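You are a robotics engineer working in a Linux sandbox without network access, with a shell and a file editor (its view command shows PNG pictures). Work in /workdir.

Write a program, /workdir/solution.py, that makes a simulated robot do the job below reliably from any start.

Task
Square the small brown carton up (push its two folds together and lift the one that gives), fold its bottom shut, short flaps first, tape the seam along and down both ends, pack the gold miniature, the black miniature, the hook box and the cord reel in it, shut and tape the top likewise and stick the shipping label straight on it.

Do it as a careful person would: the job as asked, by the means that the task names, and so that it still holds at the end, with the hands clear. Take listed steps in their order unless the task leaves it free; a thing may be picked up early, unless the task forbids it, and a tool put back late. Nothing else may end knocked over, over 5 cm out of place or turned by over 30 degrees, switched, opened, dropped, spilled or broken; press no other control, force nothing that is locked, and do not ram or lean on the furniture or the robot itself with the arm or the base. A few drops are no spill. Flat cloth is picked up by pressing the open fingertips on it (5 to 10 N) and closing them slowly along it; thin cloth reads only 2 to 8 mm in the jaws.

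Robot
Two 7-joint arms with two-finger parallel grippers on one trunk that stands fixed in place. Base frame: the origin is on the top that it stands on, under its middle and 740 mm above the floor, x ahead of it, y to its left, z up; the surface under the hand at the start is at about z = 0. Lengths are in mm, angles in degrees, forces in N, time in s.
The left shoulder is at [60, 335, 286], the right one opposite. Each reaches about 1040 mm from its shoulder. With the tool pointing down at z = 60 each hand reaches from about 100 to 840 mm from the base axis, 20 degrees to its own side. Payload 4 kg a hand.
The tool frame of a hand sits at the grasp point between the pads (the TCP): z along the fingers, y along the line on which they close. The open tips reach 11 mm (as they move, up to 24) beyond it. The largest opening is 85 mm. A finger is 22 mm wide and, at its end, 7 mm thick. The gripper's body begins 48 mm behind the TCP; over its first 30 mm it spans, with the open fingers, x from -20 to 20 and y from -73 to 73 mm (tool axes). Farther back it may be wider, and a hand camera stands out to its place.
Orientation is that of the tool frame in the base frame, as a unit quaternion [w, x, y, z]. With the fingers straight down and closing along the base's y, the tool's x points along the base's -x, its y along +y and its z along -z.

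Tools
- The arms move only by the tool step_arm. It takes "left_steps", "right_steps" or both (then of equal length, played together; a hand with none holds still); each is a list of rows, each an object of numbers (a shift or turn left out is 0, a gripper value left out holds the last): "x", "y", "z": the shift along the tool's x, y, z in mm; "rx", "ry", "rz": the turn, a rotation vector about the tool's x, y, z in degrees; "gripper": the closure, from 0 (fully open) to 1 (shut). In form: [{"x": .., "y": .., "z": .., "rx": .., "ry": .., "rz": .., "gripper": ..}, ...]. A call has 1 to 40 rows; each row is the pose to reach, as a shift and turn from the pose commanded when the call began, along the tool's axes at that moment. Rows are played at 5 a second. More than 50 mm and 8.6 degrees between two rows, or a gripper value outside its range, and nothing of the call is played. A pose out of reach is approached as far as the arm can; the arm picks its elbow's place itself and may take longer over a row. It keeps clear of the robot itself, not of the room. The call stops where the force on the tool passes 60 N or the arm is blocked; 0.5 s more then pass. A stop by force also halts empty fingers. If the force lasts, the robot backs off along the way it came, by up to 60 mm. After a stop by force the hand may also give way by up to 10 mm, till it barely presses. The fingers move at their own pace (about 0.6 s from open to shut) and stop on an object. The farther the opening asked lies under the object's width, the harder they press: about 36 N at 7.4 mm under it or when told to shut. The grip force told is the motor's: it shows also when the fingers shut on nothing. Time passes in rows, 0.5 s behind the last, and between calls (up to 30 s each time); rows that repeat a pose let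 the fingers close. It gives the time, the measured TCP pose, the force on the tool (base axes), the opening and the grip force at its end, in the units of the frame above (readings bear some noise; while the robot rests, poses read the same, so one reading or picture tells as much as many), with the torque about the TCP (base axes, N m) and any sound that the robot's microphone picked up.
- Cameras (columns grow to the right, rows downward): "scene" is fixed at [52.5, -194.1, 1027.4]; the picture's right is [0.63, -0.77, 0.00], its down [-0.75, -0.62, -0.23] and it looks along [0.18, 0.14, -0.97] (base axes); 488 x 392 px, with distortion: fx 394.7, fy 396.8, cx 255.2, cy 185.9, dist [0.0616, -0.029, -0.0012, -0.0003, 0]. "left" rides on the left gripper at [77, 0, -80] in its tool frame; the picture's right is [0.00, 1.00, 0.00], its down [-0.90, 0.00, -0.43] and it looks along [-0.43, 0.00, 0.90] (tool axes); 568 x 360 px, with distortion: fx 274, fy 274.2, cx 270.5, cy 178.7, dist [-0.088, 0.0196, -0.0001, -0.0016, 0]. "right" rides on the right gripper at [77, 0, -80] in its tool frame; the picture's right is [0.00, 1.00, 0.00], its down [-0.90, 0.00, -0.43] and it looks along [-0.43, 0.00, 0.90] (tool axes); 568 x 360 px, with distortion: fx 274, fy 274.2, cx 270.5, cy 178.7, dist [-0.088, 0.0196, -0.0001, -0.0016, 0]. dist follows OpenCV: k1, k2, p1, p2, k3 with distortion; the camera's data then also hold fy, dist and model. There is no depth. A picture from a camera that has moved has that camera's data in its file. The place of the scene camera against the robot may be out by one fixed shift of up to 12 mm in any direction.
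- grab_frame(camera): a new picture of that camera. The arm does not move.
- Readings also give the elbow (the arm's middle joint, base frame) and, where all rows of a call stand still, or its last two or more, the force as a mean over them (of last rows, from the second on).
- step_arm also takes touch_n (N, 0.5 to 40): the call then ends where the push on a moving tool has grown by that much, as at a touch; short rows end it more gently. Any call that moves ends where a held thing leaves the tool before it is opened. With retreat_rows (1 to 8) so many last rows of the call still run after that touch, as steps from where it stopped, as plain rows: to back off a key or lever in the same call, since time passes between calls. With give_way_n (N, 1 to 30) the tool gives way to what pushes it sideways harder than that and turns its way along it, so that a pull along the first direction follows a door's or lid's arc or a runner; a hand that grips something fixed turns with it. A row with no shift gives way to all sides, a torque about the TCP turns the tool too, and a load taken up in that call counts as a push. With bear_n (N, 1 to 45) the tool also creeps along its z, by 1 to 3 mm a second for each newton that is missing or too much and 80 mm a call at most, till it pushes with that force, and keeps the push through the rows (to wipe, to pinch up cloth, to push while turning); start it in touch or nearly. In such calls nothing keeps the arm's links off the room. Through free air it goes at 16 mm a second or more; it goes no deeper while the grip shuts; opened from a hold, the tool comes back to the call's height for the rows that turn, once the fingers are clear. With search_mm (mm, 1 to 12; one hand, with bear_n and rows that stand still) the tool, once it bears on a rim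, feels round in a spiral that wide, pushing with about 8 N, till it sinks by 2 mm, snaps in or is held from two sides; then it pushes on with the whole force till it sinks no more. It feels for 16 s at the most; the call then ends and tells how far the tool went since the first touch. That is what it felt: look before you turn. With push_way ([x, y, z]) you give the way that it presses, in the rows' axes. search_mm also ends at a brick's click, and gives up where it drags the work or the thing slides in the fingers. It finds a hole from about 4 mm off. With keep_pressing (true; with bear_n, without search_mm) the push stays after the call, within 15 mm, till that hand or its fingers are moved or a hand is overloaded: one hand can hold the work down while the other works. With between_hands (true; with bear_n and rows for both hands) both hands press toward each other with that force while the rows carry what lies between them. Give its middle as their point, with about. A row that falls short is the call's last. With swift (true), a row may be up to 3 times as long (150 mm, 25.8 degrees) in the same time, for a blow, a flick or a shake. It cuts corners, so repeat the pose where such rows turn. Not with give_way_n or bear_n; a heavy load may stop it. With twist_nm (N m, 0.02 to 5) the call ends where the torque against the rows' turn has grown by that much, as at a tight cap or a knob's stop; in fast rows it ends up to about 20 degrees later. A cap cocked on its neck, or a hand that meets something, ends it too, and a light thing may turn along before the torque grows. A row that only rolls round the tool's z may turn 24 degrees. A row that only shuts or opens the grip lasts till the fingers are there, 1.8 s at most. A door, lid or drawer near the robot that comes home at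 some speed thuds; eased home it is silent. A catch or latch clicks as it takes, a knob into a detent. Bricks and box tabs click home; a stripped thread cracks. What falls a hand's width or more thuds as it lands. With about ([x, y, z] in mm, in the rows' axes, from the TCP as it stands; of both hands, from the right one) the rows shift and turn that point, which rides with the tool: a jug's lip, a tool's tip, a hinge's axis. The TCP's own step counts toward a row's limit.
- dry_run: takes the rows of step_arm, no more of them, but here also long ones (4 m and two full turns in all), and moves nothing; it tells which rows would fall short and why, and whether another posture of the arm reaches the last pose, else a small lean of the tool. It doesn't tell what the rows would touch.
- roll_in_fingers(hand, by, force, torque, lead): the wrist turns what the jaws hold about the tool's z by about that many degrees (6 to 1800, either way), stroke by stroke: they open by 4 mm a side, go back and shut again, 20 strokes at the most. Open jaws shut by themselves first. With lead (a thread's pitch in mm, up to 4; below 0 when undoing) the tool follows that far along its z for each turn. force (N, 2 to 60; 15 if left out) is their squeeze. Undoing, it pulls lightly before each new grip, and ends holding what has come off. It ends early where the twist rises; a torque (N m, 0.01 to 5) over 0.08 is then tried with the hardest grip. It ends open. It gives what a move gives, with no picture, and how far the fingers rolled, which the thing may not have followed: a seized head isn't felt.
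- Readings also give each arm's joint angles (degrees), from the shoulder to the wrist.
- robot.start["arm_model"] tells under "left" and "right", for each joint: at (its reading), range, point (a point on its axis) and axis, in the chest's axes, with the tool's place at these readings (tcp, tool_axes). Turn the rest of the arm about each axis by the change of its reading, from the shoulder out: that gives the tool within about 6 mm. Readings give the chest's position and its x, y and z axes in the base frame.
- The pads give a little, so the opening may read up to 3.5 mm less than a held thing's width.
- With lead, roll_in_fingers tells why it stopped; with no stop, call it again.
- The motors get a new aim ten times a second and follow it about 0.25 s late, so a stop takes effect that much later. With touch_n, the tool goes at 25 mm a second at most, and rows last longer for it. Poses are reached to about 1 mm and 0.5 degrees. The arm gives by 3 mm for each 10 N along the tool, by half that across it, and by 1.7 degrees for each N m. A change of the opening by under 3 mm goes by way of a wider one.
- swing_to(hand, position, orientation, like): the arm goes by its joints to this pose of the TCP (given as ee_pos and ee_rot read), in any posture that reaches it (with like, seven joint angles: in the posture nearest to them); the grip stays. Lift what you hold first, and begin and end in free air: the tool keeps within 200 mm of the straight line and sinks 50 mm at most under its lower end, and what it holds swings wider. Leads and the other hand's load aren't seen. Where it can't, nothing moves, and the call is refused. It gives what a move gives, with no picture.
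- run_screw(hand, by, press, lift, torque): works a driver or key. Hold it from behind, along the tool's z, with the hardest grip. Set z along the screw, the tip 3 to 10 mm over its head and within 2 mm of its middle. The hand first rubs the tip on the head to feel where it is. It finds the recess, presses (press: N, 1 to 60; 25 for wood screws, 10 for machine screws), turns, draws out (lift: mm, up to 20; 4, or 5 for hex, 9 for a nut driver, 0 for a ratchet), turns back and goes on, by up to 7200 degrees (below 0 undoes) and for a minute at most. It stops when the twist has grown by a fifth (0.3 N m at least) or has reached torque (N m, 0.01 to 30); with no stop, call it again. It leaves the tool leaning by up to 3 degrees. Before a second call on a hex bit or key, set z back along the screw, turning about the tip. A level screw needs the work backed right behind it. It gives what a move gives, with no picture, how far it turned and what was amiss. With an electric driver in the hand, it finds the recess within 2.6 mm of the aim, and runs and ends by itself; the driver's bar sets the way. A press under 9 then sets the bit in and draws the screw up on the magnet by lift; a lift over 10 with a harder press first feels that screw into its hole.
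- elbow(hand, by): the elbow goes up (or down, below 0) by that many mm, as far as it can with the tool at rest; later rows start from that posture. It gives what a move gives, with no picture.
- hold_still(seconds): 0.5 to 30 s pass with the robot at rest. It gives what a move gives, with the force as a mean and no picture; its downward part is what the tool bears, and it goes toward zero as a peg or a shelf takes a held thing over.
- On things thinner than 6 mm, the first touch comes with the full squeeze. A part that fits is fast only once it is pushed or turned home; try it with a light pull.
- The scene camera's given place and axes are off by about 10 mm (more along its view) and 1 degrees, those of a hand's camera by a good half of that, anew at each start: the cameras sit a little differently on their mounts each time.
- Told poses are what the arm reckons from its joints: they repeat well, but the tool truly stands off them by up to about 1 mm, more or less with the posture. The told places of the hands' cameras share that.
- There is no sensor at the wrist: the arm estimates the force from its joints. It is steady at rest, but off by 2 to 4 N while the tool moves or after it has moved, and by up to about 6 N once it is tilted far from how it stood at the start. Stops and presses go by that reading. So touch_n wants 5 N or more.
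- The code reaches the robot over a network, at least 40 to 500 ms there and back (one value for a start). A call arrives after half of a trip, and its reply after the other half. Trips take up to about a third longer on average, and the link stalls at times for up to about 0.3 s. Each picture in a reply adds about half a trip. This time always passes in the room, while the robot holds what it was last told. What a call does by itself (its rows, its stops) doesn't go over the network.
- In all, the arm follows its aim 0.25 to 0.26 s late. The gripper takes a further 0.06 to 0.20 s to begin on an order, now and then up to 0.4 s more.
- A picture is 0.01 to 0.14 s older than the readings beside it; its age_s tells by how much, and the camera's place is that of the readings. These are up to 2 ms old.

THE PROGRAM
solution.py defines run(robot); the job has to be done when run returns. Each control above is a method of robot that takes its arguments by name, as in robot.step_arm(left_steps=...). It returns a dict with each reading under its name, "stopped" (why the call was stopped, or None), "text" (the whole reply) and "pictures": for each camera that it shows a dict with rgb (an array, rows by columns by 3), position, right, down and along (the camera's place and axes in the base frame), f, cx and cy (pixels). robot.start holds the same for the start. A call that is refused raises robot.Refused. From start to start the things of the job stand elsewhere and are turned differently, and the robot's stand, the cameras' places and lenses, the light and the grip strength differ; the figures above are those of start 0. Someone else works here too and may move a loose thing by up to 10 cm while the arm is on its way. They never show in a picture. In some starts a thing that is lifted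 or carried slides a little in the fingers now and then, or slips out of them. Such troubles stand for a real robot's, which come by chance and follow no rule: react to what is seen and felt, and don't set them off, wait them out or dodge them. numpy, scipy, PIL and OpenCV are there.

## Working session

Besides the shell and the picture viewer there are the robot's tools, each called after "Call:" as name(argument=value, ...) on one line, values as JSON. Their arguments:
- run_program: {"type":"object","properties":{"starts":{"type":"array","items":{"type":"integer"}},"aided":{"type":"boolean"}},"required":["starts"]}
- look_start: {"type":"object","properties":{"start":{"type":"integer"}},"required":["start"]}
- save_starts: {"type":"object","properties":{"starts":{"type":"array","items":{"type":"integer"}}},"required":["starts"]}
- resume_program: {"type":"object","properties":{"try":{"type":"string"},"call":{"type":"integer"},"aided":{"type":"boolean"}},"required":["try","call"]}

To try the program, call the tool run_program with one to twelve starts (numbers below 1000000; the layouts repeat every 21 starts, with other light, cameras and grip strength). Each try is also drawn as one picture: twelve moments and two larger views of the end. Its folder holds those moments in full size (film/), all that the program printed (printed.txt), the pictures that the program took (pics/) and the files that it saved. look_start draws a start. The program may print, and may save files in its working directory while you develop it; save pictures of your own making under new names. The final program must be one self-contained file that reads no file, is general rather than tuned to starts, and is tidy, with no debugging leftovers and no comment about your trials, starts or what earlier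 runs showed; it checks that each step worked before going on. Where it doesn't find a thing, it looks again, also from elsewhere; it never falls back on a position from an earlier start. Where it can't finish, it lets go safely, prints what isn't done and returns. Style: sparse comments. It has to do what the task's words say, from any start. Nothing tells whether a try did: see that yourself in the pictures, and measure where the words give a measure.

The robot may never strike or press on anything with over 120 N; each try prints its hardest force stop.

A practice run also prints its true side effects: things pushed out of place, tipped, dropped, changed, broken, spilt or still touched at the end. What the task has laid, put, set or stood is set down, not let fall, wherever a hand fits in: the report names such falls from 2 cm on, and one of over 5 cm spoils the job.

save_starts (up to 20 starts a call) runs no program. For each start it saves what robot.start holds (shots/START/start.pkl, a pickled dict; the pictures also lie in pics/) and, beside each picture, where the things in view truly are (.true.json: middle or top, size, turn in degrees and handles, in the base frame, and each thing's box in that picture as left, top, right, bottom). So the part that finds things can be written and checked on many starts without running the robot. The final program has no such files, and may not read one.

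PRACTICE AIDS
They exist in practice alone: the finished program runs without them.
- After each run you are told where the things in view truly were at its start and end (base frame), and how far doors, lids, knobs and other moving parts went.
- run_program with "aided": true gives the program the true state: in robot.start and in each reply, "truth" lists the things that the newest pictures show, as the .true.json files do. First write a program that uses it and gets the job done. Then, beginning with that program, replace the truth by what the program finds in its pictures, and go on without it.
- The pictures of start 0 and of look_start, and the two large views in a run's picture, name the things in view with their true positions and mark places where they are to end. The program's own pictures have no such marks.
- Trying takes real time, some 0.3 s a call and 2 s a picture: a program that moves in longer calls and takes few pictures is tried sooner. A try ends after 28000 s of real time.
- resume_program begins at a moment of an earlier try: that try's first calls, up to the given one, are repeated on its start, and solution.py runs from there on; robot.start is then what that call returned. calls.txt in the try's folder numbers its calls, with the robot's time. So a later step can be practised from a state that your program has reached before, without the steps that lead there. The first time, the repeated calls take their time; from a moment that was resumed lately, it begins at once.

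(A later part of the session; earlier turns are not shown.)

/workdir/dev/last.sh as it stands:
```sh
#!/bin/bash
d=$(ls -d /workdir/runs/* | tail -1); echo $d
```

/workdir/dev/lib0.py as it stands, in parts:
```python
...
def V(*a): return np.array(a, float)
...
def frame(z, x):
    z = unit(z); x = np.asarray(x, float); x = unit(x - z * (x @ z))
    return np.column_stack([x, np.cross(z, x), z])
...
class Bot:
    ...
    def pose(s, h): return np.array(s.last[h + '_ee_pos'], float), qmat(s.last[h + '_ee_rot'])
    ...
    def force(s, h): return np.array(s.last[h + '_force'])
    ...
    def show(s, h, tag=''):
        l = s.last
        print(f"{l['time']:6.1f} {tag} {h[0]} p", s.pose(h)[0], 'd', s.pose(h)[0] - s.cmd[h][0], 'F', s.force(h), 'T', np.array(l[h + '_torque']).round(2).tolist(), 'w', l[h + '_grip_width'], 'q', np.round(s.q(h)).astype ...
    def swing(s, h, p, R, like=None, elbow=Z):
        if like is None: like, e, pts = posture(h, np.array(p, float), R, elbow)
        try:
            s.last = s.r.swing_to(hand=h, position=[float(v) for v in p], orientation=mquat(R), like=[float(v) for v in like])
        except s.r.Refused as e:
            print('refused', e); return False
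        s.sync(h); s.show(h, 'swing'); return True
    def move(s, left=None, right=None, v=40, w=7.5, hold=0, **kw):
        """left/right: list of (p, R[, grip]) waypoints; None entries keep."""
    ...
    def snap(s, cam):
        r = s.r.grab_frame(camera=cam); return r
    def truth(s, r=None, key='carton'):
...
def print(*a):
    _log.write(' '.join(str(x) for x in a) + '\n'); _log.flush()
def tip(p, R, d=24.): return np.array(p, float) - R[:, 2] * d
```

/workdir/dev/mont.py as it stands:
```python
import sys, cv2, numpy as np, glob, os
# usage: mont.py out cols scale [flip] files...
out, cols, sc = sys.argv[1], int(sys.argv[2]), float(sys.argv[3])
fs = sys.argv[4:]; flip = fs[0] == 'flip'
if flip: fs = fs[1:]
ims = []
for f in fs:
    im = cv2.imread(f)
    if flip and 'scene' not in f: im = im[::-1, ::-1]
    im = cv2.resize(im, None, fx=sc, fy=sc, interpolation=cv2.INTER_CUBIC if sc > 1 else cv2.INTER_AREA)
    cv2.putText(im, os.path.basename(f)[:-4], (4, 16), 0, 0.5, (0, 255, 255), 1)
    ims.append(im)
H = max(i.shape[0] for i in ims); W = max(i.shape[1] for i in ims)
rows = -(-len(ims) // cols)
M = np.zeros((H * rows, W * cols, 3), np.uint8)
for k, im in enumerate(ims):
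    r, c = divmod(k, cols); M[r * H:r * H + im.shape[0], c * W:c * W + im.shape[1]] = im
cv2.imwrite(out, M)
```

```bash
cd /workdir; d=$(dev/last.sh); ls $d $d/pics; grep -v '^left_\|^right_\|^chest' $d/log.txt
```

```text
/workdir/runs/004_start8:
calls.txt
film
film.png
log.txt
pics
printed.txt
solution.py

/workdir/runs/004_start8/pics:
000_left.json
000_left.png
000_right.json
000_right.png
000_scene.json
000_scene.png
008_scene.json
008_scene.png
014_scene.json
014_scene.png
015_right.json
015_right.png
016_left.json
016_left.png
021_scene.json
021_scene.png
   8.4 swing l p [119.9 -59.8 199.8] d [0. 0. 0.] F [ 1.3 -1.9  2.9] T [0.34, 0.24, -0.01] w 85.1 q [ 74  19  -9 105   4  56   6]  
   9.8 move l p [120.  -60.5  54.9] d [ 0.  -0.5 -0.1] F [0.8 1.  0.9] T [-0.05, 0.1, 0.09] w 0.0 q [ 77  34  -6 115   6  31   4]  
  11.6 move l p [119.6 -60.7  34.7] d [0. 0. 0.] F [1.2 0.3 2. ] T [0.13, 0.18, 0.04] w 0.0 q [ 77  37  -5 116   6  27   3] stopped in row 1 (left hand): the force on the tool changed by as much as w 
  13.8 move l p [146.4 -42.2  34.1] d [-1.2 -1.5  1.4] F [-2.4 -0.8  5.3] T [-0.17, -0.1, 0.04] w 0.0 q [ 72  36  -6 119   7  25   7]  
  14.9 move l p [147.6 -40.7  92.7] d [0. 0. 0.] F [-0.7 -0.2 -0.6] T [0.08, -0.09, -0.04] w 0.0 q [ 71  28  -8 116   6  35   8]  
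    T back bottom flap=0; back top flap=0; back wall=178; front bottom flap=0; front top flap=0; inside:[74.0, -68.0, 99.0] yaw -91.0 tilt None; left bottom flap=0; left top flap=0; left wall=2
[119.  41.   0.] [ 119. -369.    0.]
  19.3 move l p [119.   73.2  74.9] d [ 0.  -1.8 47.2] F [0.3 0.4 1.3] T [0.06, -0.03, 0.07] w 42.5 q [ 22  55 -86 145  82  57 -77]  
  22.0 swing r p [ 161.9 -389.8  139.3] d [0. 0. 0.] F [-1.  -0.1  1.2] T [0.29, -0.26, -0.13] w 85.1 q [-30  24  -4 131   3  62 109]  
  24.1 move r p [ 161.9 -389.6  139.2] d [ 0.   0.2 -0.1] F [-1.4  0.2  1.3] T [0.26, -0.34, -0.08] w 0.0 q [-30  24  -4 131   3  62 109]  
  26.1 move r p [ 131.8 -396.5   26.9] d [-0.4  0.5 -0.3] F [-1.9  1.4  0.5] T [0.1, -0.23, 0.05] w 0.0 q [-31  44  -1 138   8  35 109]  
    T back bottom flap=0; back top flap=0; back wall=178; front bottom flap=0; front top flap=0; inside:[74.0, -68.0, 99.0] yaw -91.0 tilt None; left bottom flap=0; left top flap=0; left wall=2
  27.7 move r p [ 131.5 -374.7   27.8] d [-0.7  0.3  0.6] F [-1.4 -0.9 -1.1] T [0.35, -0.2, -0.05] w 0.0 q [-29  44  -3 140   6  33 106]  
  31.7 move l p [118.8  22.9  74.4] d [-0.2 -2.1 46.7] F [-0.1  0.4  1.6] T [0.09, 0.09, 0.11] w 42.5 q [ 26  56 -83 137  80  58 -72]  
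time: 31.7
left joints allow a turn about the tool's z of: [250.0, -260.0]
  32.9 move l p [118.9  23.   74.6] d [-0.1 -2.  46.9] F [-0.8  0.2  1.9] T [0.07, -0.11, 0.1] w 42.5 q [ 26  56 -83 137  80  58 -72]  
  32.9 move r p [ 131.8 -375.2   27.7] d [-0.4 -0.2  0.5] F [-0.9  0.1  0.3] T [0.16, -0.24, 0.04] w 0.0 q [-29  44  -3 140   6  34 106]  
    T back bottom flap=0; back top flap=0; back wall=178; body:[118.0, -58.0, 2.0] yaw -91.0 tilt 0; front bottom flap=0; front top flap=0; inside:[74.0, -57.0, 99.0] yaw -91.0 tilt None; left bottom flap=0; left top flap=0; left wall=2
```

```bash
cd /workdir; python3 - <<'EOF'
import cv2
im=cv2.imread('shots/11/pics/000_scene.png')
a=cv2.resize(im[0:310,90:430],None,fx=3,fy=3,interpolation=cv2.INTER_CUBIC)
cv2.imwrite('a.png',a)
EOF
P=runs/004_start8/pics;python3 dev/mont.py b.png 3 1.2 flip $P/014_scene.png $P/015_right.png $P/016_left.png
```

```text
(no output)
```

View /workdir/a.png

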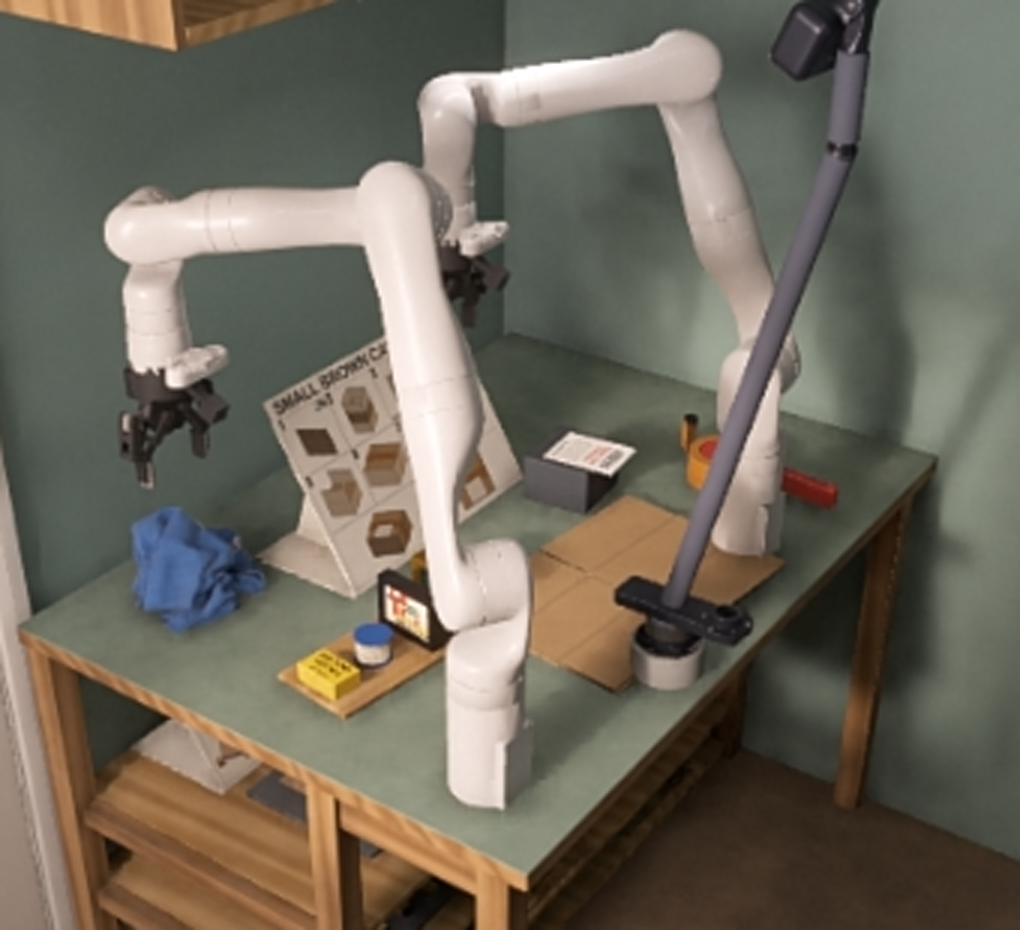

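View /workdir/b.png

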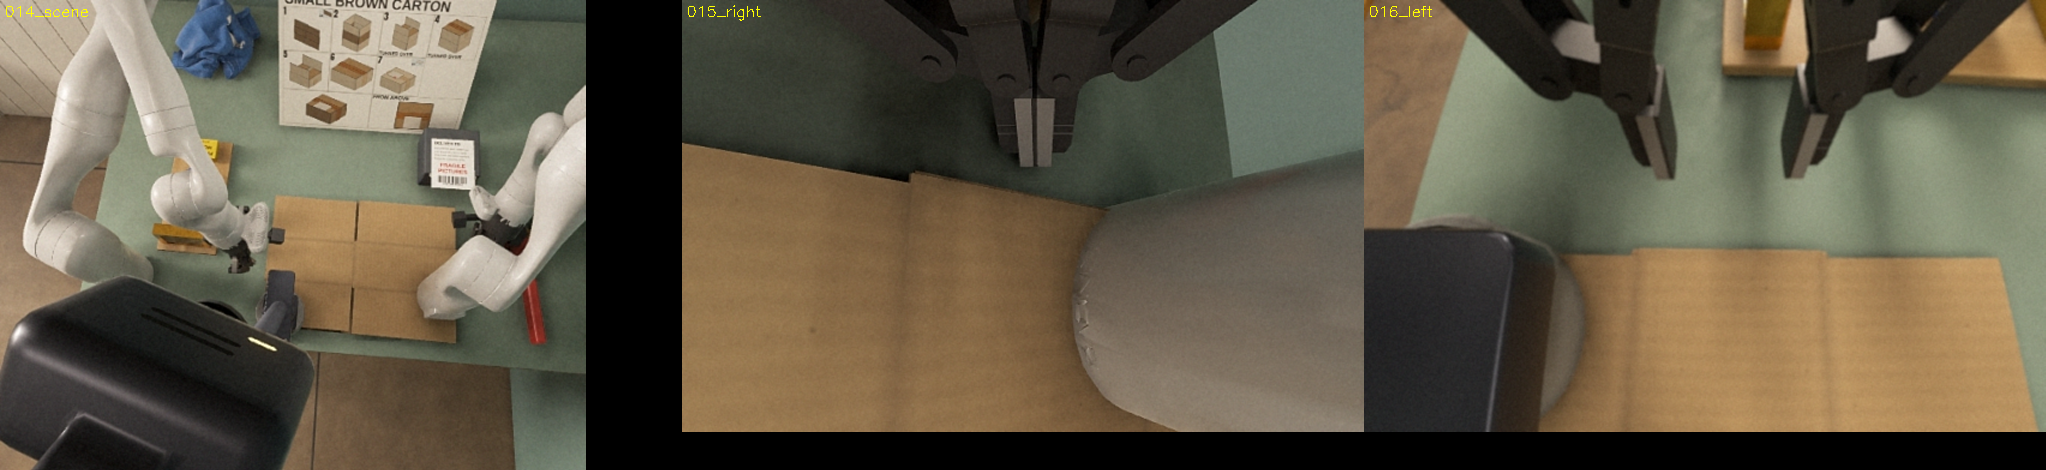

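```bash
cd /workdir; cat dev/lib0.py > solution.py; cat >> solution.py <<'EOF'

def run(robot):
    b = Bot(robot)
    R = frame(-Z, -Y)
    b.swing('left', (120, -60, 200), R)
    b.move(left=((120, -60, 55), R, 0.5))
    b.move(left=((120, -60, 20), R), touch_n=8)
    p = b.pose('left')[0] - 5 * Z
    b.move(left=(p, R), hold=1)
    b.move(left=(p + V(25, 22, 0), R), v=6, hold=2)
    b.move(left=(p + V(25, 22, 60), R))
    r = b.snap('scene'); b.truth(r)
    c = [t for t in r['truth'] if 'left wall' in t['name']][0]['centre']
    A = V(c[0] + 25, c[1] + 95, 0); C = A - 410 * Y
    print(A, C)
    RL = frame(V(-0.4, 0, -0.9), -Y)
    RR = frame(V(-0.5, 0, -0.87), Y)
    b.move(left=[(tip(A + V(0, 25, 60), RL), RL, 1), (tip(A + V(0, 25, 7), RL), RL)])
    b.swing('right', tip(C + V(30, -20, 120), RR), RR)
    b.move(right=(None, None, 1), hold=3)
    b.move(right=[(tip(C + V(0, -22, 40), RR), RR), (tip(C + V(0, -22, 7), RR), RR)], v=20)
    b.move(right=(tip(C + V(0, -12, 7), RR), RR), v=10)
    b.move(left=(tip(A + V(0, -10, 7), RL), RL), touch_n=10, v=2)
    b.move(left=(None, None), right=(None, None), hold=2)
    b.truth(b.snap('scene')); b.snap('right'); b.snap('left')
    pl = b.cmd['left'][0] - 1.5 * Y; pr = b.cmd['right'][0] + 1.5 * Y
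    def pos(th):
        t = np.radians(th)
        return (pl + V(0, 0, 220 * np.sin(t)), RL), (pr + V(0, 220 * (1 - np.cos(t)), 0), RR)
    b.move(left=pos(0)[0], right=pos(0)[1], hold=2)
    for a, e in ((0, 6), (6, 14), (14, 30), (30, 46)):
        w = [pos(t) for t in np.arange(a + 2, e + 1, 2)]
        b.move(left=[x[0] for x in w], right=[x[1] for x in w], hold=2)
        b.truth(b.snap('scene'))
    b.snap('right'); b.snap('left')
EOF
```

```text
(no output)
```

Call:
run_program(starts=[8], aided=true)

```text
start 8: the program ran to its end; ended at 42 s after 28 calls; force stops 0; side effects: none; picture: runs/005_start8/film.png
truly, at the start (base frame, mm): gold miniature middle [143.0, 219.0, 51.0], turned 89.0 degrees; small brown carton inside top [70.0, -71.0, 99.0], turned -90.0 degrees; black miniature middle [208.0, 217.0, 51.0], turned 89.0 degrees; hook box middle [356.0, 213.0, 24.0], turned 89.0 degrees; cord reel middle [277.0, 215.0, 30.0], turned 89.0 degrees; shipping label middle [339.0, -346.0, 75.0], turned -90.0 degrees; carton leaflet middle [540.0, -166.0, 133.0], turned -90.0 degrees; label feeder middle [365.0, -346.0, 38.0], turned -90.0 degrees; small brown carton front top flap middle [214.0, -71.0, 2.0], turned to 0.0 degrees (shut 90.0, open 0.0); small brown carton left top flap middle [210.0, -56.0, 9.0], turned to 0.0 degrees (shut 90.0, open 0.0); small brown carton back top flap middle [214.0, -261.0, 12.0], turned to 0.0 degrees (shut 90.0, open 0.0); order board middle [253.0, 216.0, 6.0], turned 89.0 degrees; blue team shirt middle [654.0, 221.0, 31.0], its own corners (two of the hem, then the upper outer ends) [[686.0, 232.0, 9.0], [660.0, 239.0, 1.0], [596.0, 307.0, 1.0], [681.0, 121.0, 2.0]], the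 middle of its top edge [610.0, 204.0, 2.0], 21% lying open; small brown carton left wall middle [115.0, -56.0, 9.0], turned to 2.0 degrees (shut 90.0, open 0.0); small brown carton back wall middle [115.0, -261.0, 12.0], turned to 178.0 degrees (shut 90.0, open 0.0)
truly, at the end (base frame, mm): gold miniature middle [143.0, 219.0, 51.0], turned 89.0 degrees; small brown carton inside top [68.0, 3.0, 99.0], turned -87.0 degrees; black miniature middle [208.0, 217.0, 51.0], turned 89.0 degrees; hook box middle [356.0, 213.0, 24.0], turned 89.0 degrees; cord reel middle [277.0, 215.0, 30.0], turned 89.0 degrees; shipping label middle [339.0, -346.0, 75.0], turned -90.0 degrees; small brown carton back wall middle [122.0, -184.0, 12.0], turned to 178.0 degrees (shut 90.0, open 0.0); small brown carton back top flap middle [220.0, -179.0, 12.0], turned to 0.4 degrees (shut 90.0, open 0.0); red tape gun middle [130.0, -481.0, 29.0], turned 5.0 degrees; small brown carton back bottom flap middle [23.0, -189.0, 13.0], turned to -1.0 degrees (shut 90.0, open 0.0); small brown carton left top flap middle [206.0, 25.0, 9.0], turned to 0.2 degrees (shut 90.0, open 0.0); small brown carton left wall middle [112.0, 21.0, 9.0], turned to 2.0 degrees (shut 90.0, open 0.0); small brown carton front top flap middle [211.0, 10.0, 2.0], turned to 0.1 degrees (shut 90.0, open 0.0); label feeder middle [365.0, -346.0, 38.0], turned -90.0 degrees; small brown carton left bottom flap middle [17.0, 16.0, 9.0], turned to 0.3 degrees (shut 90.0, open 0.0); small brown carton front bottom flap middle [14.0, 1.0, 2.0], turned to -0.0 degrees (shut 90.0, open 0.0)
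truly, parts that move: small brown carton front top flap turns from 90 (shut) to 0 (open) degrees: 0 at the start, 0 to 0.1 on the way, 0.1 at the end; small brown carton left top flap turns from 90 (shut) to 0 (open) degrees: 0 at the start, 0 to 0.2 on the way, 0.2 at the end; small brown carton back top flap turns from 90 (shut) to 0 (open) degrees: 0 at the start, 0 to 0.4 on the way, 0.4 at the end; small brown carton left wall turns from 90 (shut) to 0 (open) degrees: 2 at the start, 2 to 2 on the way, 2 at the end; small brown carton back wall turns from 90 (shut) to 0 (open) degrees: 178 at the start, 178 to 178 on the way, 178 at the end; small brown carton left bottom flap turns from 90 (shut) to 0 (open) degrees: 0 at the start, 0 to 0.3 on the way, 0.3 at the end; small brown carton front bottom flap turns from 90 (shut) to 0 (open) degrees: 0 at the start, 0 to 0 on the way, -0 at the end; small brown carton back bottom flap turns from 90 (shut) to 0 (open) degrees: 0 at the start, -1 to 0 on the way, -1 at the end
```

```bash
cd /workdir; d=$(dev/last.sh); ls $d/pics/*.png | xargs -n1 basename | tr '\n' ' '; cat $d/log.txt | sed 's/[a-z]* [a-z]* flap=-*0; //g'
```

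```text
000_left.png 000_right.png 000_scene.png 009_scene.png 019_scene.png 020_right.png 021_left.png 024_scene.png 026_scene.png 028_scene.png 030_scene.png 031_right.png 032_left.png    8.4 swing l p [119.7 -60.3 199.6] d [0. 0. 0.] F [ 0.8 -1.4  2.1] T [0.26, 0.1, 0.02] w 85.1 q [ 74  19  -9 105   4  56   5]  
   9.8 move l p [120.1 -59.5  54.7] d [ 0.1  0.5 -0.3] F [1.1 0.8 1.4] T [-0.07, 0.15, 0.1] w 42.9 q [ 77  34  -6 115   6  31   3]  
  11.7 move l p [119.9 -58.9  32.8] d [0. 0. 0.] F [1.3 0.5 2. ] T [0.13, 0.26, -0.02] w 42.9 q [ 77  37  -5 116   6  27   3] stopped in row 1 (left hand): the force on the tool changed by as much as w 
  13.3 move l p [120.6 -59.2  32.3] d [ 0.7 -0.3  4.5] F [ 0.7  3.6 12.7] T [-0.07, 0.14, 0.07] w 43.7 q [ 77  37  -5 116   7  27   3]  
  15.5 move l p [143.4 -40.8  32.2] d [-1.5 -3.9  4.4] F [-3.8 -2.9  9.7] T [-0.13, -0.02, -0.09] w 43.7 q [ 73  36  -6 120   8  24   6]  
  16.4 move l p [145.3 -37.4  88.6] d [ 0.4 -0.5  0.8] F [ 0.5 -1.4  1.3] T [0.21, 0.07, 0.04] w 42.5 q [ 71  28  -8 117   6  34   7]  
    T back wall=178; inside:[84.0, -57.0, 99.0] yaw -91.0 tilt None; left wall=2
[154.  52.   0.] [ 154. -358.    0.]
  18.3 move l p [164.   76.5  28.4] d [ 0.3 -0.5 -0.5] F [ 0.8 -0.7  3.1] T [0.15, -0.13, 0.0] w 0.0 q [ 32  41 -22 126  -7  31  46]  
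  21.6 swing r p [ 195.9 -377.8  140.9] d [0. 0. 0.] F [-1.2  0.6 -1.5] T [0.18, -0.1, -0.02] w 85.1 q [-16  20  -7 131   7  59  93]  
  23.8 move r p [ 195.9 -377.8  140.7] d [ 0.   0.  -0.2] F [-1.4  1.  -0.1] T [0.12, -0.24, 0.02] w 0.0 q [-16  20  -7 131   8  59  93]  
  25.7 move r p [ 165.4 -380.    27.8] d [-0.6  0.  -0. ] F [-0.5  0.6  0.3] T [0.17, -0.03, 0.17] w 0.0 q [-14  40  -3 141  15  30  86]  
  26.5 move r p [ 165.6 -370.6   27.9] d [-0.4 -0.6  0.1] F [-2.   0.6 -0.1] T [0.03, -0.41, -0.03] w 0.0 q [-12  40  -4 141  14  30  85]  
  29.7 move l p [163.6  58.8  28.6] d [0. 0. 0.] F [0.  1.8 1.5] T [0.07, -0.28, 0.04] w 0.0 q [ 34  42 -22 123  -7  33  44] stopped in row 13 (left hand): the force on the tool changed by as much as  
  30.9 move l p [163.6  58.8  28.6] d [0. 0. 0.] F [-0.2  2.1  1.8] T [0.06, -0.34, -0.02] w 0.0 q [ 34  42 -22 123  -7  33  44]  
  30.9 move r p [ 165.8 -372.9   28. ] d [-0.2 -2.9  0.2] F [-0.9 -0.4 -0.2] T [-0.21, -0.09, 0.05] w 0.0 q [-12  40  -4 141  14  30  85]  
    T back wall=178; inside:[83.0, -61.0, 99.0] yaw -91.0 tilt None; left wall=2
  32.3 move l p [162.9  59.4  28.7] d [-0.7  2.1  0.1] F [-0.4  5.5  2.5] T [0.15, -0.19, 0.02] w 0.0 q [ 33  42 -23 124  -8  32  44]  
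  32.3 move r p [ 166.2 -372.3   27.8] d [ 0.2 -3.8 -0. ] F [-1.1 -4.9  0. ] T [-0.1, -0.16, 0.01] w 0.0 q [-12  40  -4 141  14  30  84]  
  33.9 move l p [163.1  60.3  51.3] d [-0.5  3.  -0.3] F [0.4 5.2 0.5] T [0.23, -0.08, -0.11] w 0.0 q [ 32  38 -24 124  -8  36  44]  
  33.9 move r p [ 166.1 -371.3   27.6] d [ 0.1 -4.  -0.2] F [-1.4 -4.7 -0.5] T [-0.04, -0.23, 0.03] w 0.0 q [-12  40  -4 141  14  30  84]  
    T back wall=178; inside:[80.0, -65.0, 112.0] yaw -91.0 tilt None; left wall=2
  35.8 move l p [163.9  57.5  82.1] d [0.3 0.2 0.3] F [ 0.1 -1.5  1.5] T [0.27, -0.07, -0.05] w 0.0 q [ 31  34 -25 122  -9  41  43]  
  35.8 move r p [ 165.8 -364.6   27.9] d [-0.2 -2.6  0.1] F [-1.7 -0.1 -0.6] T [0.16, -0.18, -0.03] w 0.0 q [-11  40  -4 141  13  30  84]  
    T back bottom flap=-1; back wall=178; inside:[82.0, -53.0, 99.0] yaw -90.0 tilt None; left wall=2
  38.5 move l p [164.2  57.9 139.2] d [0.6 0.6 0.6] F [0.3 1.2 0.6] T [0.02, -0.03, 0.0] w 0.0 q [ 29  26 -27 119 -10  52  42]  
  38.5 move r p [ 165.6 -341.3   27.9] d [-0.4 -2.3  0.1] F [0.  1.  0.2] T [-0.05, -0.11, 0.14] w 0.0 q [ -8  40  -7 142  10  29  81]  
    T back bottom flap=-1; back wall=178; inside:[77.0, -32.0, 99.0] yaw -89.0 tilt None; left wall=2
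  41.1 move l p [163.5  58.2 187.5] d [-0.1  0.9  0.6] F [ 0.2 -0.3  1.4] T [0.08, -0.09, -0.04] w 0.0 q [ 28  20 -28 116 -12  61  42]  
  41.1 move r p [ 165.5 -303.9   28. ] d [-0.5 -2.6  0.2] F [-1.1  1.1 -0.4] T [-0.03, -0.18, -0.03] w 0.0 q [ -2  40 -10 141   6  29  76]  
    T back bottom flap=-1; back wall=178; inside:[68.0, 3.0, 99.0] yaw -87.0 tilt None; left wall=2
```

```bash
cd /workdir; d=$(dev/last.sh); cat $d/calls.txt | tr '\n' ';'; cat dev/lib0.py > solution.py; cat >> solution.py <<'EOF'

def run(robot):
    b = Bot(robot)
    pl, RL = b.cmd['left']; pr, RR = b.cmd['right']
    for k in range(1, 9):
        b.move(left=(pl - 1.5 * k * Y, RL), right=(pr + 1.5 * k * Y, RR), hold=2)
        b.truth()
        if b.force('left')[1] > 32: break
    pl, RL = b.cmd['left']; pr, RR = b.cmd['right']
    def pos(th):
        t = np.radians(th)
        return (pl + V(0, 0, 220 * np.sin(t)), RL), (pr + V(0, 220 * (1 - np.cos(t)), 0), RR)
    for a, e in ((0, 4), (4, 10), (10, 20), (20, 30), (30, 46)):
        w = [pos(t) for t in np.arange(a + 2, e + 1, 2)]
        b.move(left=[x[0] for x in w], right=[x[1] for x in w], hold=2)
        b.truth()
    b.snap('scene'); b.snap('right'); b.snap('left')
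EOF
cat > dev/log.sh <<'EOF'
#!/bin/bash
d=$(ls -d /workdir/runs/* | tail -1); echo $d; ls $d/pics/ | grep png | tr '\n' ' '; echo; cat $d/log.txt | sed 's/[a-z]* [a-z]* flap=-*0; //g; s/  */ /g; s/\[ /[/g; s/ \]/]/g' | cut -c1-${1:-220}
EOF
chmod +x dev/log.sh
```

```text
1 8.4 s swing_to;2 9.8 s step_arm;3 11.7 s step_arm;4 13.3 s step_arm;5 15.5 s step_arm;6 16.4 s step_arm;7 16.5 s grab_frame;8 18.3 s step_arm;9 21.6 s swing_to;10 23.8 s step_arm;11 25.7 s step_arm;12 26.5 s step_arm;13 29.7 s step_arm;14 30.9 s step_arm;15 30.9 s grab_frame;16 31.0 s grab_frame;17 31.1 s grab_frame;18 32.3 s step_arm;19 33.9 s step_arm;20 33.9 s grab_frame;21 35.8 s step_arm;22 35.9 s grab_frame;23 38.5 s step_arm;24 38.5 s grab_frame;25 41.1 s step_arm;26 41.3 s grab_frame;27 41.4 s grab_frame;28 41.5 s grab_frame;
```

Call:
resume_program(try="005_start8", call=17, aided=true)

```text
start 8: the program ran to its end; ended at 50 s after 16 calls; force stops 0; side effects: none; picture: runs/006_start8/film.png
truly, at the start (base frame, mm): gold miniature middle [143.0, 219.0, 51.0], turned 89.0 degrees; small brown carton inside top [70.0, -71.0, 99.0], turned -90.0 degrees; black miniature middle [208.0, 217.0, 51.0], turned 89.0 degrees; hook box middle [356.0, 213.0, 24.0], turned 89.0 degrees; cord reel middle [277.0, 215.0, 30.0], turned 89.0 degrees; shipping label middle [339.0, -346.0, 75.0], turned -90.0 degrees; carton leaflet middle [540.0, -166.0, 133.0], turned -90.0 degrees; label feeder middle [365.0, -346.0, 38.0], turned -90.0 degrees; small brown carton front top flap middle [214.0, -71.0, 2.0], turned to 0.0 degrees (shut 90.0, open 0.0); small brown carton left top flap middle [210.0, -56.0, 9.0], turned to 0.0 degrees (shut 90.0, open 0.0);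 small brown carton back top flap middle [214.0, -261.0, 12.0], turned to 0.0 degrees (shut 90.0, open 0.0); order board middle [253.0, 216.0, 6.0], turned 89.0 degrees; blue team shirt middle [654.0, 221.0, 31.0], its own corners (two of the hem, then the upper outer ends) [[686.0, 232.0, 9.0], [660.0, 239.0, 1.0], [596.0, 307.0, 1.0], [681.0, 121.0, 2.0]], the middle of its top edge [610.0, 204.0, 2.0], 21% lying open; small brown carton left wall middle [115.0, -56.0, 9.0], turned to 2.0 degrees (shut 90.0, open 0.0); small brown carton back wall middle [115.0, -261.0, 12.0], turned to 178.0 degrees (shut 90.0, open 0.0)
truly, at the end (base frame, mm): gold miniature middle [143.0, 219.0, 51.0], turned 89.0 degrees; small brown carton inside top [63.0, 12.0, 99.0], turned -86.0 degrees; black miniature middle [208.0, 217.0, 51.0], turned 89.0 degrees; hook box middle [356.0, 213.0, 24.0], turned 89.0 degrees; cord reel middle [277.0, 215.0, 30.0], turned 89.0 degrees; shipping label middle [339.0, -346.0, 75.0], turned -90.0 degrees; small brown carton back wall middle [120.0, -175.0, 12.0], turned to 178.0 degrees (shut 90.0, open 0.0); small brown carton back top flap middle [219.0, -168.0, 12.0], turned to 0.3 degrees (shut 90.0, open 0.0); red tape gun middle [130.0, -481.0, 29.0], turned 5.0 degrees; small brown carton left top flap middle [201.0, 36.0, 9.0], turned to 0.1 degrees (shut 90.0, open 0.0); small brown carton back bottom flap middle [22.0, -181.0, 13.0], turned to -0.7 degrees (shut 90.0, open 0.0); small brown carton left wall middle [106.0, 30.0, 9.0], turned to 2.0 degrees (shut 90.0, open 0.0); small brown carton front top flap middle [206.0, 22.0, 2.0], turned to 0.2 degrees (shut 90.0, open 0.0); label feeder middle [365.0, -346.0, 38.0], turned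 -90.0 degrees; small brown carton left bottom flap middle [12.0, 24.0, 9.0], turned to 0.2 degrees (shut 90.0, open 0.0); small brown carton front bottom flap middle [9.0, 8.0, 2.0], turned to 0.1 degrees (shut 90.0, open 0.0)
truly, parts that move: small brown carton front top flap turns from 90 (shut) to 0 (open) degrees: 0 at the start, 0 to 0.2 on the way, 0.2 at the end; small brown carton left top flap turns from 90 (shut) to 0 (open) degrees: 0 at the start, 0 to 0.1 on the way, 0.1 at the end; small brown carton back top flap turns from 90 (shut) to 0 (open) degrees: 0 at the start, 0 to 0.3 on the way, 0.3 at the end; small brown carton left wall turns from 90 (shut) to 0 (open) degrees: 2 at the start, 2 to 5.8 on the way, 2 at the end; small brown carton back wall turns from 90 (shut) to 0 (open) degrees: 178 at the start, 174.2 to 178 on the way, 178 at the end; small brown carton left bottom flap turns from 90 (shut) to 0 (open) degrees: 0 at the start, 0 to 0.2 on the way, 0.2 at the end; small brown carton front bottom flap turns from 90 (shut) to 0 (open) degrees: 0 at the start, 0 to 0.1 on the way, 0.1 at the end; small brown carton back bottom flap turns from 90 (shut) to 0 (open) degrees: 0 at the start, -0.7 to 0 on the way, -0.7 at the end
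```

```bash
cd /workdir; dev/log.sh
```

```text
/workdir/runs/006_start8
022_left.png 039_scene.png 040_right.png 041_left.png 
 32.3 move l p [163.4 59.1 28.6] d [-0.3 1.8 0.] F [-0.3 5.9 2.5] T [0.1, -0.25, 0.03] w 0.0 q [34 42 -22 123 -7 33 44] 
 32.3 move r p [165.8 -372. 27.8] d [0. -0.7 0.2] F [-1.3 -4.4 0.3] T [-0.09, -0.21, -0.02] w 0.0 q [-12 40 -4 141 14 30 84] 
 T back wall=178; inside:[83.0, -60.0, 99.0] yaw -91.0 tilt None; left wall=2
 33.5 move l p [163.2 59.3 28.5] d [-0.5 3.5 -0.1] F [-1.2 7.4 2.1] T [0.33, -0.31, -0.04] w 0.0 q [34 42 -22 123 -7 33 44] 
 33.5 move r p [166. -371.8 27.8] d [0.2 -2. 0.2] F [-1.9 -7.5 -0.7] T [-0.13, -0.23, -0.02] w 0.0 q [-12 40 -4 141 14 30 84] 
 T back wall=178; inside:[83.0, -60.0, 99.0] yaw -91.0 tilt None; left wall=2
 34.6 move l p [162.3 59.9 28.5] d [-1.4 5.6 -0.1] F [-0.8 10.2 2.7] T [0.57, -0.32, -0.12] w 0.0 q [34 42 -22 123 -7 33 44] 
 34.6 move r p [166.6 -371. 28.2] d [0.8 -2.7 0.6] F [-1. -12.1 -0.7] T [-0.12, -0.13, -0.05] w 0.0 q [-11 40 -4 141 14 30 84] 
 T back wall=178; inside:[83.0, -59.0, 99.0] yaw -91.0 tilt None; left wall=2
 35.8 move l p [162.1 60. 28.5] d [-1.6 7.2 -0.1] F [-0.3 12.4 3.4] T [0.55, -0.24, -0.11] w 0.0 q [34 42 -22 123 -7 33 44] 
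 35.8 move r p [166.8 -370.7 28.2] d [1. -3.9 0.6] F [-1.5 -14. -0.7] T [-0.18, -0.15, 0.01] w 0.0 q [-11 40 -4 141 14 30 84] 
 T back wall=178; inside:[82.0, -59.0, 99.0] yaw -91.0 tilt None; left wall=2
 37.0 move l p [161.1 60.9 28.6] d [-2.6 9.6 0.] F [-0.5 17.3 4.5] T [0.56, -0.38, -0.12] w 0.0 q [35 42 -22 123 -7 34 43] 
 37.0 move r p [166.9 -369.6 27.9] d [1.1 -4.3 0.3] F [-1.2 -17.6 0.7] T [-0.36, -0.29, 0.15] w 0.0 q [-10 40 -4 141 14 30 83] 
 T back wall=178; inside:[82.0, -58.0, 99.0] yaw -91.0 tilt None; left wall=2
 38.1 move l p [161. 61. 28.6] d [-2.7 11.2 0.] F [-0.2 20.3 4.1] T [0.57, -0.24, -0.14] w 0.0 q [35 42 -22 123 -7 34 43] 
 38.1 move r p [167.1 -369.3 28.] d [1.3 -5.5 0.4] F [-1.1 -20.4 0.4] T [-0.39, -0.28, 0.17] w 0.0 q [-10 40 -4 141 14 30 83] 
 T back wall=178; inside:[82.0, -58.0, 99.0] yaw -90.0 tilt None; left wall=2
 39.3 move l p [160.8 61.4 28.6] d [-2.9 13.1 0.] F [0.5 24.3 4.3] T [0.53, -0.11, -0.17] w 0.0 q [35 42 -22 123 -7 34 43] 
 39.3 move r p [166.6 -368.7 28.1] d [0.8 -6.4 0.5] F [-1. -24.7 0.2] T [-0.42, -0.25, 0.24] w 0.0 q [-10 40 -4 141 14 30 83] 
 T back wall=178; inside:[81.0, -58.0, 99.0] yaw -90.0 tilt None; left wall=2
 40.5 move l p [160.8 61.7 28.7] d [-2.9 14.9 0.1] F [1.3 28. 4.7] T [0.63, -0.09, -0.23] w 0.0 q [35 42 -22 122 -7 34 43] 
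 40.5 move r p [166.7 -368.2 28.2] d [0.9 -7.4 0.6] F [-1.2 -27.3 0.1] T [-0.34, -0.3, 0.27] w 0.0 q [-10 40 -4 141 14 30 83] 
 T back wall=178; inside:[81.0, -57.0, 99.0] yaw -90.0 tilt None; left wall=2
 41.8 move l p [158.7 61.9 42.9] d [-5. 15.1 -1.] F [0. 25.3 3.6] T [0.88, -0.23, -0.45] w 0.0 q [35 40 -22 122 -7 37 42] 
 41.8 move r p [167. -367.5 28.5] d [1.2 -7.2 0.9] F [-0.9 -26.5 0.] T [-0.36, -0.3, 0.25] w 0.0 q [-10 40 -4 141 14 30 83] 
 T back wall=174; inside:[80.0, -63.0, 105.0] yaw -90.0 tilt None; left wall=6
 43.4 move l p [164. 47.1 66.6] d [0.3 0.3 -0.2] F [-0.1 0.4 3.7] T [0.12, -0.24, 0.0] w 0.0 q [34 37 -24 121 -8 39 42] 
 43.4 move r p [166.4 -357.1 27.8] d [0.6 0.4 0.2] F [-0.8 0.1 -1.4] T [0.09, 0.02, 0.03] w 0.0 q [-10 40 -5 141 12 29 83] 
 T back bottom flap=-1; back wall=178; inside:[78.0, -47.0, 99.0] yaw -89.0 tilt None; left wall=2
 45.4 move l p [163.7 46.9 104.5] d [0. 0.1 0.7] F [0.4 -0.4 1.2] T [0.24, -0.14, -0.02] w 0.0 q [32 31 -25 119 -9 46 42] 
 45.4 move r p [165.6 -347.1 28.] d [-0.2 0.4 0.4] F [-1.2 -0.8 -0.4] T [0.25, -0.22, 0.03] w 0.0 q [-8 40 -6 142 11 29 82] 
 T back bottom flap=-1; back wall=178; inside:[76.0, -38.0, 99.0] yaw -89.0 tilt None; left wall=2
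 47.3 move l p [163.5 47.3 139.2] d [-0.2 0.5 0.6] F [-0.3 -1. 0.5] T [0.12, 0.01, -0.02] w 0.0 q [31 27 -26 117 -10 52 41] 
 47.3 move r p [166.1 -330.9 27.7] d [0.3 0.4 0.1] F [-0.9 0.1 0.1] T [0.06, -0.28, 0.01] w 0.0 q [-6 40 -8 142 9 29 80] 
 T back bottom flap=-1; back wall=178; inside:[72.0, -23.0, 99.0] yaw -88.0 tilt None; left wall=2
 49.9 move l p [163.7 48.4 187.1] d [0. 1.6 0.2] F [1. -1.1 1.6] T [0.24, -0.02, -0.12] w 0.0 q [30 21 -28 114 -12 61 40] 
 49.9 move r p [166.5 -293.7 27.8] d [0.7 -0.1 0.2] F [-1.1 0.8 -1.3] T [0.05, -0.14, 0.04] w 0.0 q [-1 40 -11 141 5 29 75] 
 T back bottom flap=-1; back wall=178; inside:[63.0, 12.0, 99.0] yaw -86.0 tilt None; left wall=2
```

```bash
cd /workdir; cat dev/lib0.py > solution.py; cat >> solution.py <<'EOF'

def run(robot):
    b = Bot(robot)
    pl, RL = b.cmd['left']; pr, RR = b.cmd['right']
    A = V(150, 47, 0)
    b.move(left=(pl + V(0, 20, 80), RL), right=(pr - 2 * Z, RR))
    RL = frame(V(0, -np.sin(0.3), -np.cos(0.3)), X)
    if RL[1, 1] < 0: s = -1
    else: s = 1
    off = RL @ V(0, s * 42.5, 11)
    print(RL, off)
    b.move(left=[(A + V(0, 15, 80) - off, RL, 0), (A + V(0, 15, 12) - off, RL)])
    b.move(left=(A + V(0, 15, -10) - off, RL), touch_n=6, v=2)
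    z = b.pose('left')[0][2] + 1
    p = A - off; p[2] = z
    b.move(left=(p + 15 * Y, RL))
    b.move(left=(p - 15 * Y, RL), touch_n=8, v=2)
    b.snap('left')
    pl, RL = b.cmd['left']; pr, RR = b.cmd['right']
    def pos(th):
        t = np.radians(th)
        F = np.interp(th, [0, 4, 10, 18, 33, 50, 70], [22, 22, 15, 10, 7, 4, 0]) / 1.2
        return (pl + V(0, -F / 2, 220 * np.sin(t)), RL), (pr + V(0, F / 2 + 220 * (1 - np.cos(t)), 0), RR)
    b.move(left=pos(0)[0], right=pos(0)[1], hold=2, v=3)
    for a, e in ((0, 4), (4, 10), (10, 20), (20, 30), (30, 46)):
        w = [pos(t) for t in np.arange(a + 2, e + 1, 2)]
        b.move(left=[x[0] for x in w], right=[x[1] for x in w], hold=2)
        b.truth()
    b.snap('scene'); b.snap('right'); b.snap('left')
EOF
sed -i "s/ 'T', np.array(l\[h + '_torque'\]).round(2).tolist(),/ 'T', np.array(l[h + '_torque']),/; s/\[:75\]/[-45:] if 0 else (l['stopped'] or '')[8:70]/" dev/lib0.py
```

```text
(no output)
```

Call:
resume_program(try="005_start8", call=17, aided=true)

```text
start 8: the program ran to its end; ended at 58 s after 15 calls; force stops 0; side effects: none; picture: runs/007_start8/film.png
truly, at the start (base frame, mm): gold miniature middle [143.0, 219.0, 51.0], turned 89.0 degrees; small brown carton inside top [70.0, -71.0, 99.0], turned -90.0 degrees; black miniature middle [208.0, 217.0, 51.0], turned 89.0 degrees; hook box middle [356.0, 213.0, 24.0], turned 89.0 degrees; cord reel middle [277.0, 215.0, 30.0], turned 89.0 degrees; shipping label middle [339.0, -346.0, 75.0], turned -90.0 degrees; carton leaflet middle [540.0, -166.0, 133.0], turned -90.0 degrees; label feeder middle [365.0, -346.0, 38.0], turned -90.0 degrees; small brown carton front top flap middle [214.0, -71.0, 2.0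], turned to 0.0 degrees (shut 90.0, open 0.0); small brown carton left top flap middle [210.0, -56.0, 9.0], turned to 0.0 degrees (shut 90.0, open 0.0); small brown carton back top flap middle [214.0, -261.0, 12.0], turned to 0.0 degrees (shut 90.0, open 0.0); order board middle [253.0, 216.0, 6.0], turned 89.0 degrees; blue team shirt middle [654.0, 221.0, 31.0], its own corners (two of the hem, then the upper outer ends) [[686.0, 232.0, 9.0], [660.0, 239.0, 1.0], [596.0, 307.0, 1.0], [681.0, 121.0, 2.0]], the middle of its top edge [610.0, 204.0, 2.0], 21% lying open; small brown carton left wall middle [115.0, -56.0, 9.0], turned to 2.0 degrees (shut 90.0, open 0.0); small brown carton back wall middle [115.0, -261.0, 12.0], turned to 178.0 degrees (shut 90.0, open 0.0)
truly, at the end (base frame, mm): small brown carton middle [113.0, 4.0, 2.0], turned -87.0 degrees; gold miniature middle [143.0, 219.0, 51.0], turned 89.0 degrees; small brown carton inside top [68.0, 2.0, 99.0], turned -87.0 degrees; black miniature middle [208.0, 217.0, 51.0], turned 89.0 degrees; cord reel middle [277.0, 215.0, 30.0], turned 89.0 degrees; shipping label middle [339.0, -346.0, 75.0], turned -90.0 degrees; small brown carton back wall middle [123.0, -186.0, 12.0], turned to 178.0 degrees (shut 90.0, open 0.0); small brown carton back top flap middle [221.0, -181.0, 12.0], turned to 0.3 degrees (shut 90.0, open 0.0); red tape gun middle [130.0, -481.0, 29.0], turned 5.0 degrees; small brown carton left wall middle [112.0, 19.0, 9.0], turned to 2.0 degrees (shut 90.0, open 0.0); small brown carton back bottom flap middle [24.0, -191.0, 13.0], turned to -0.5 degrees (shut 90.0, open 0.0); small brown carton left top flap middle [207.0, 24.0, 9.0], turned to 0.2 degrees (shut 90.0, open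 0.0); small brown carton front top flap middle [212.0, 9.0, 2.0], turned to 0.1 degrees (shut 90.0, open 0.0); label feeder middle [365.0, -346.0, 38.0], turned -90.0 degrees; small brown carton left bottom flap middle [17.0, 14.0, 9.0], turned to 0.4 degrees (shut 90.0, open 0.0); small brown carton front bottom flap middle [14.0, -1.0, 2.0], turned to -0.1 degrees (shut 90.0, open 0.0)
truly, parts that move: small brown carton front top flap turns from 90 (shut) to 0 (open) degrees: 0 at the start, 0 to 0.1 on the way, 0.1 at the end; small brown carton left top flap turns from 90 (shut) to 0 (open) degrees: 0 at the start, 0 to 0.2 on the way, 0.2 at the end; small brown carton back top flap turns from 90 (shut) to 0 (open) degrees: 0 at the start, 0 to 0.3 on the way, 0.3 at the end; small brown carton left wall turns from 90 (shut) to 0 (open) degrees: 2 at the start, 2 to 5.6 on the way, 2 at the end; small brown carton back wall turns from 90 (shut) to 0 (open) degrees: 178 at the start, 174.3 to 178 on the way, 178 at the end; small brown carton left bottom flap turns from 90 (shut) to 0 (open) degrees: 0 at the start, 0 to 3.4 on the way, 0.4 at the end; small brown carton front bottom flap turns from 90 (shut) to 0 (open) degrees: 0 at the start, -3.1 to 0 on the way, -0.1 at the end; small brown carton back bottom flap turns from 90 (shut) to 0 (open) degrees: 0 at the start, -2.5 to 0 on the way, -0.5 at the end
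```

```bash
cd /workdir; dev/log.sh
```

```text
/workdir/runs/007_start8
023_left.png 031_left.png 039_scene.png 040_right.png 041_left.png 
 32.3 move l p [163.6 79.5 108.7] d [0. 0.8 0.1] F [0.6 0.2 1.7] T [0.08, -0.15, -0.01] w 0.0 q [28 29 -26 124 -9 45 45] 
 32.3 move r p [166.1 -372.5 26.2] d [0.3 0.2 0.5] F [-1.4 0.8 0.5] T [-0.08, -0.25, 0.1] w 0.0 q [-12 40 -4 141 14 29 85] 
[[1. 0. 0.]
 [0. -1. -0.3]
 [0. 0.3 -1.]] [0. 37.4 -23.1]
 39.7 move l p [150.9 23.9 35.8] d [0.9 -0.7 0.7] F [-0.8 -0.6 3.3] T [0.26, -0.09, 0.11] w 85.1 q [22 62 -74 145 105 54 -173] 
 41.9 move l p [151.4 23.3 24.6] d [0. 0. 0.] F [-0.9 -2. 3.2] T [0.29, -0.33, -0.04] w 85.1 q [21 78 -86 145 104 74 -170] stopped in row 8 (left hand): the force on the tool changed by as much as w 
 42.8 move l p [150.1 24.9 25.6] d [0.1 0.3 0.] F [-2. -1.3 3.] T [0.35, -0.3, 0.1] w 85.1 q [20 78 -86 145 104 74 -168] 
 46.0 move l p [148.7 7.1 25.6] d [0. 0. 0.] F [-0.3 0.2 2.] T [0.3, -0.01, 0.05] w 85.1 q [22 78 -86 142 102 73 -167] stopped in row 14 (left hand): the force on the tool changed by as much as 
 47.9 move l p [148.8 8.8 24.5] d [0.1 10.9 -1.1] F [-1.5 20. 4.4] T [0.91, -0.01, 0.11] w 85.5 q [22 77 -86 141 100 73 -166] 
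 47.9 move r p [167.5 -371.8 26.4] d [1.7 -8.3 0.7] F [-0.8 -22.2 -0.3] T [-0.53, -0.25, 0.24] w 0.0 q [-10 40 -3 141 14 29 83] 
 49.3 move l p [149.2 9.9 38.6] d [0.5 12. -2.3] F [-1.4 19.5 1.7] T [0.9, -0.07, -0.05] w 85.5 q [21 75 -88 141 97 73 -165] 
 49.3 move r p [167.5 -370.4 26.3] d [1.7 -7.4 0.6] F [-0.3 -21.4 -0.1] T [-0.33, -0.25, 0.22] w 0.0 q [-10 40 -3 141 14 29 83] 
 T back wall=174; body:[128.0, -60.0, 9.0] yaw -91.0 tilt 4; inside:[83.0, -66.0, 105.0] yaw -91.0 tilt None; left wall=6
 50.8 move l p [148.5 10.1 59.4] d [-0.2 9.2 -4.4] F [-2.7 16.2 -6.8] T [0.23, -0.31, -0.02] w 85.5 q [20 72 -91 140 94 72 -164] 
 50.8 move r p [167.7 -370.1 26.5] d [1.9 -7. 0.8] F [-0.1 -21. 0.2] T [-0.17, -0.34, 0.02] w 0.0 q [-10 40 -3 141 14 29 83] 
 T back bottom flap=-2; back wall=178; body:[128.0, -60.0, 25.0] yaw -90.0 tilt 6; front bottom flap=-3; inside:[77.0, -68.0, 119.0] yaw -90.0 tilt None; left bottom flap=3; left wall=2
 52.8 move l p [149.2 3.8 101.6] d [0.5 0.7 0.8] F [-1.6 0. 0.5] T [0.06, -0.3, 0.07] w 85.1 q [18 68 -98 138 85 72 -159] 
 52.8 move r p [165.9 -357.3 25.9] d [0.1 -1.9 0.2] F [-0.5 0. -0.6] T [0.22, -0.1, -0.06] w 0.0 q [-9 40 -5 142 12 29 82] 
 T back wall=178; body:[125.0, -46.0, 2.0] yaw -90.0 tilt 0; inside:[80.0, -47.0, 99.0] yaw -90.0 tilt None; left wall=2
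 54.8 move l p [149.4 4.5 136.3] d [0.7 0.6 0.7] F [-2.4 -1.7 2.6] T [0.29, -0.37, 0.13] w 85.1 q [16 64 -104 135 78 73 -155] 
 54.8 move r p [165.8 -341.4 25.9] d [0. -1.3 0.2] F [-1.3 1.2 -1.2] T [0.0, -0.1, 0.0] w 0.0 q [-7 40 -6 142 11 29 80] 
 T back wall=178; body:[122.0, -31.0, 2.0] yaw -89.0 tilt 0; inside:[77.0, -32.0, 99.0] yaw -89.0 tilt None; left wall=2
 57.3 move l p [149.3 5.9 184.6] d [0.6 0.8 0.7] F [-0.9 -0.2 -0.2] T [0.12, -0.12, 0.14] w 85.1 q [13 60 -111 130 69 76 -150] 
 57.3 move r p [166.4 -305.4 26.] d [0.6 -1.8 0.3] F [-1.6 2. -1.3] T [-0.08, -0.2, 0.12] w 0.0 q [-2 41 -10 141 7 28 76] 
 T back wall=178; body:[113.0, 4.0, 2.0] yaw -87.0 tilt 0; inside:[68.0, 2.0, 99.0] yaw -87.0 tilt None; left wall=2
```

```bash
cd /workdir; cat > dev/lay.py <<'EOF'
import json, numpy as np, cv2
def layout(i):
    d={}
    for c in ('scene','left','right'):
        for t in json.load(open(f'/workdir/shots/{i}/pics/000_{c}.true.json'))['things']: d[t['name']]=t
    return d
def rect(c,sz,yaw):
    a=np.radians(yaw);u=np.array([np.cos(a),np.sin(a)]);v=np.array([-u[1],u[0]])
    return np.array([np.array(c[:2])+u*sz[0]/2*i+v*sz[1]/2*j for i,j in((1,1),(1,-1),(-1,-1),(-1,1))])
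def carton(d):
    t=d['small brown carton inside'];a=np.radians(t['yaw']);u=np.array([np.cos(a),np.sin(a)]);v=np.array([-u[1],u[0]])
    return np.array(t['top'][:2])+v*45+u*95,t['yaw']
if __name__=='__main__':
    ims=[]
    for i in range(20):
        d=layout(i); im=np.full((300,460,3),255,np.uint8)
        P=lambda p:np.round(np.c_[(420-np.atleast_2d(p)[:,1])*.42,(620-np.atleast_2d(p)[:,0])*.42]).astype(np.int32)
        for g in range(-600,700,100):
            cv2.polylines(im,[P([[g,-700],[g,500]]),P([[-100,g],[700,g]])],False,(235,235,235) if g else (200,200,200))
        for n in ('order board','carton leaflet','label feeder','gold miniature','black miniature','red tape gun'):
            if n in d: cv2.polylines(im,[P(rect(d[n]['centre'],d[n]['size'],d[n]['yaw']))],True,(0,0,0))
        c,y=carton(d); cv2.polylines(im,[P(rect(c,(410,291),y))],True,(0,100,200),2)
        for p in ((0,0),(60,330),(60,-330)): cv2.circle(im,tuple(P(p)[0].tolist()),21,(200,0,0),1)
        cv2.putText(im,str(i),(5,20),0,.7,(0,0,255),2); ims.append(im)
    cv2.imwrite('/workdir/a.png',np.vstack([np.hstack(ims[r*4:r*4+4]) for r in range(5)]))
EOF
python3 dev/lay.py
```

```text
(no output)
```

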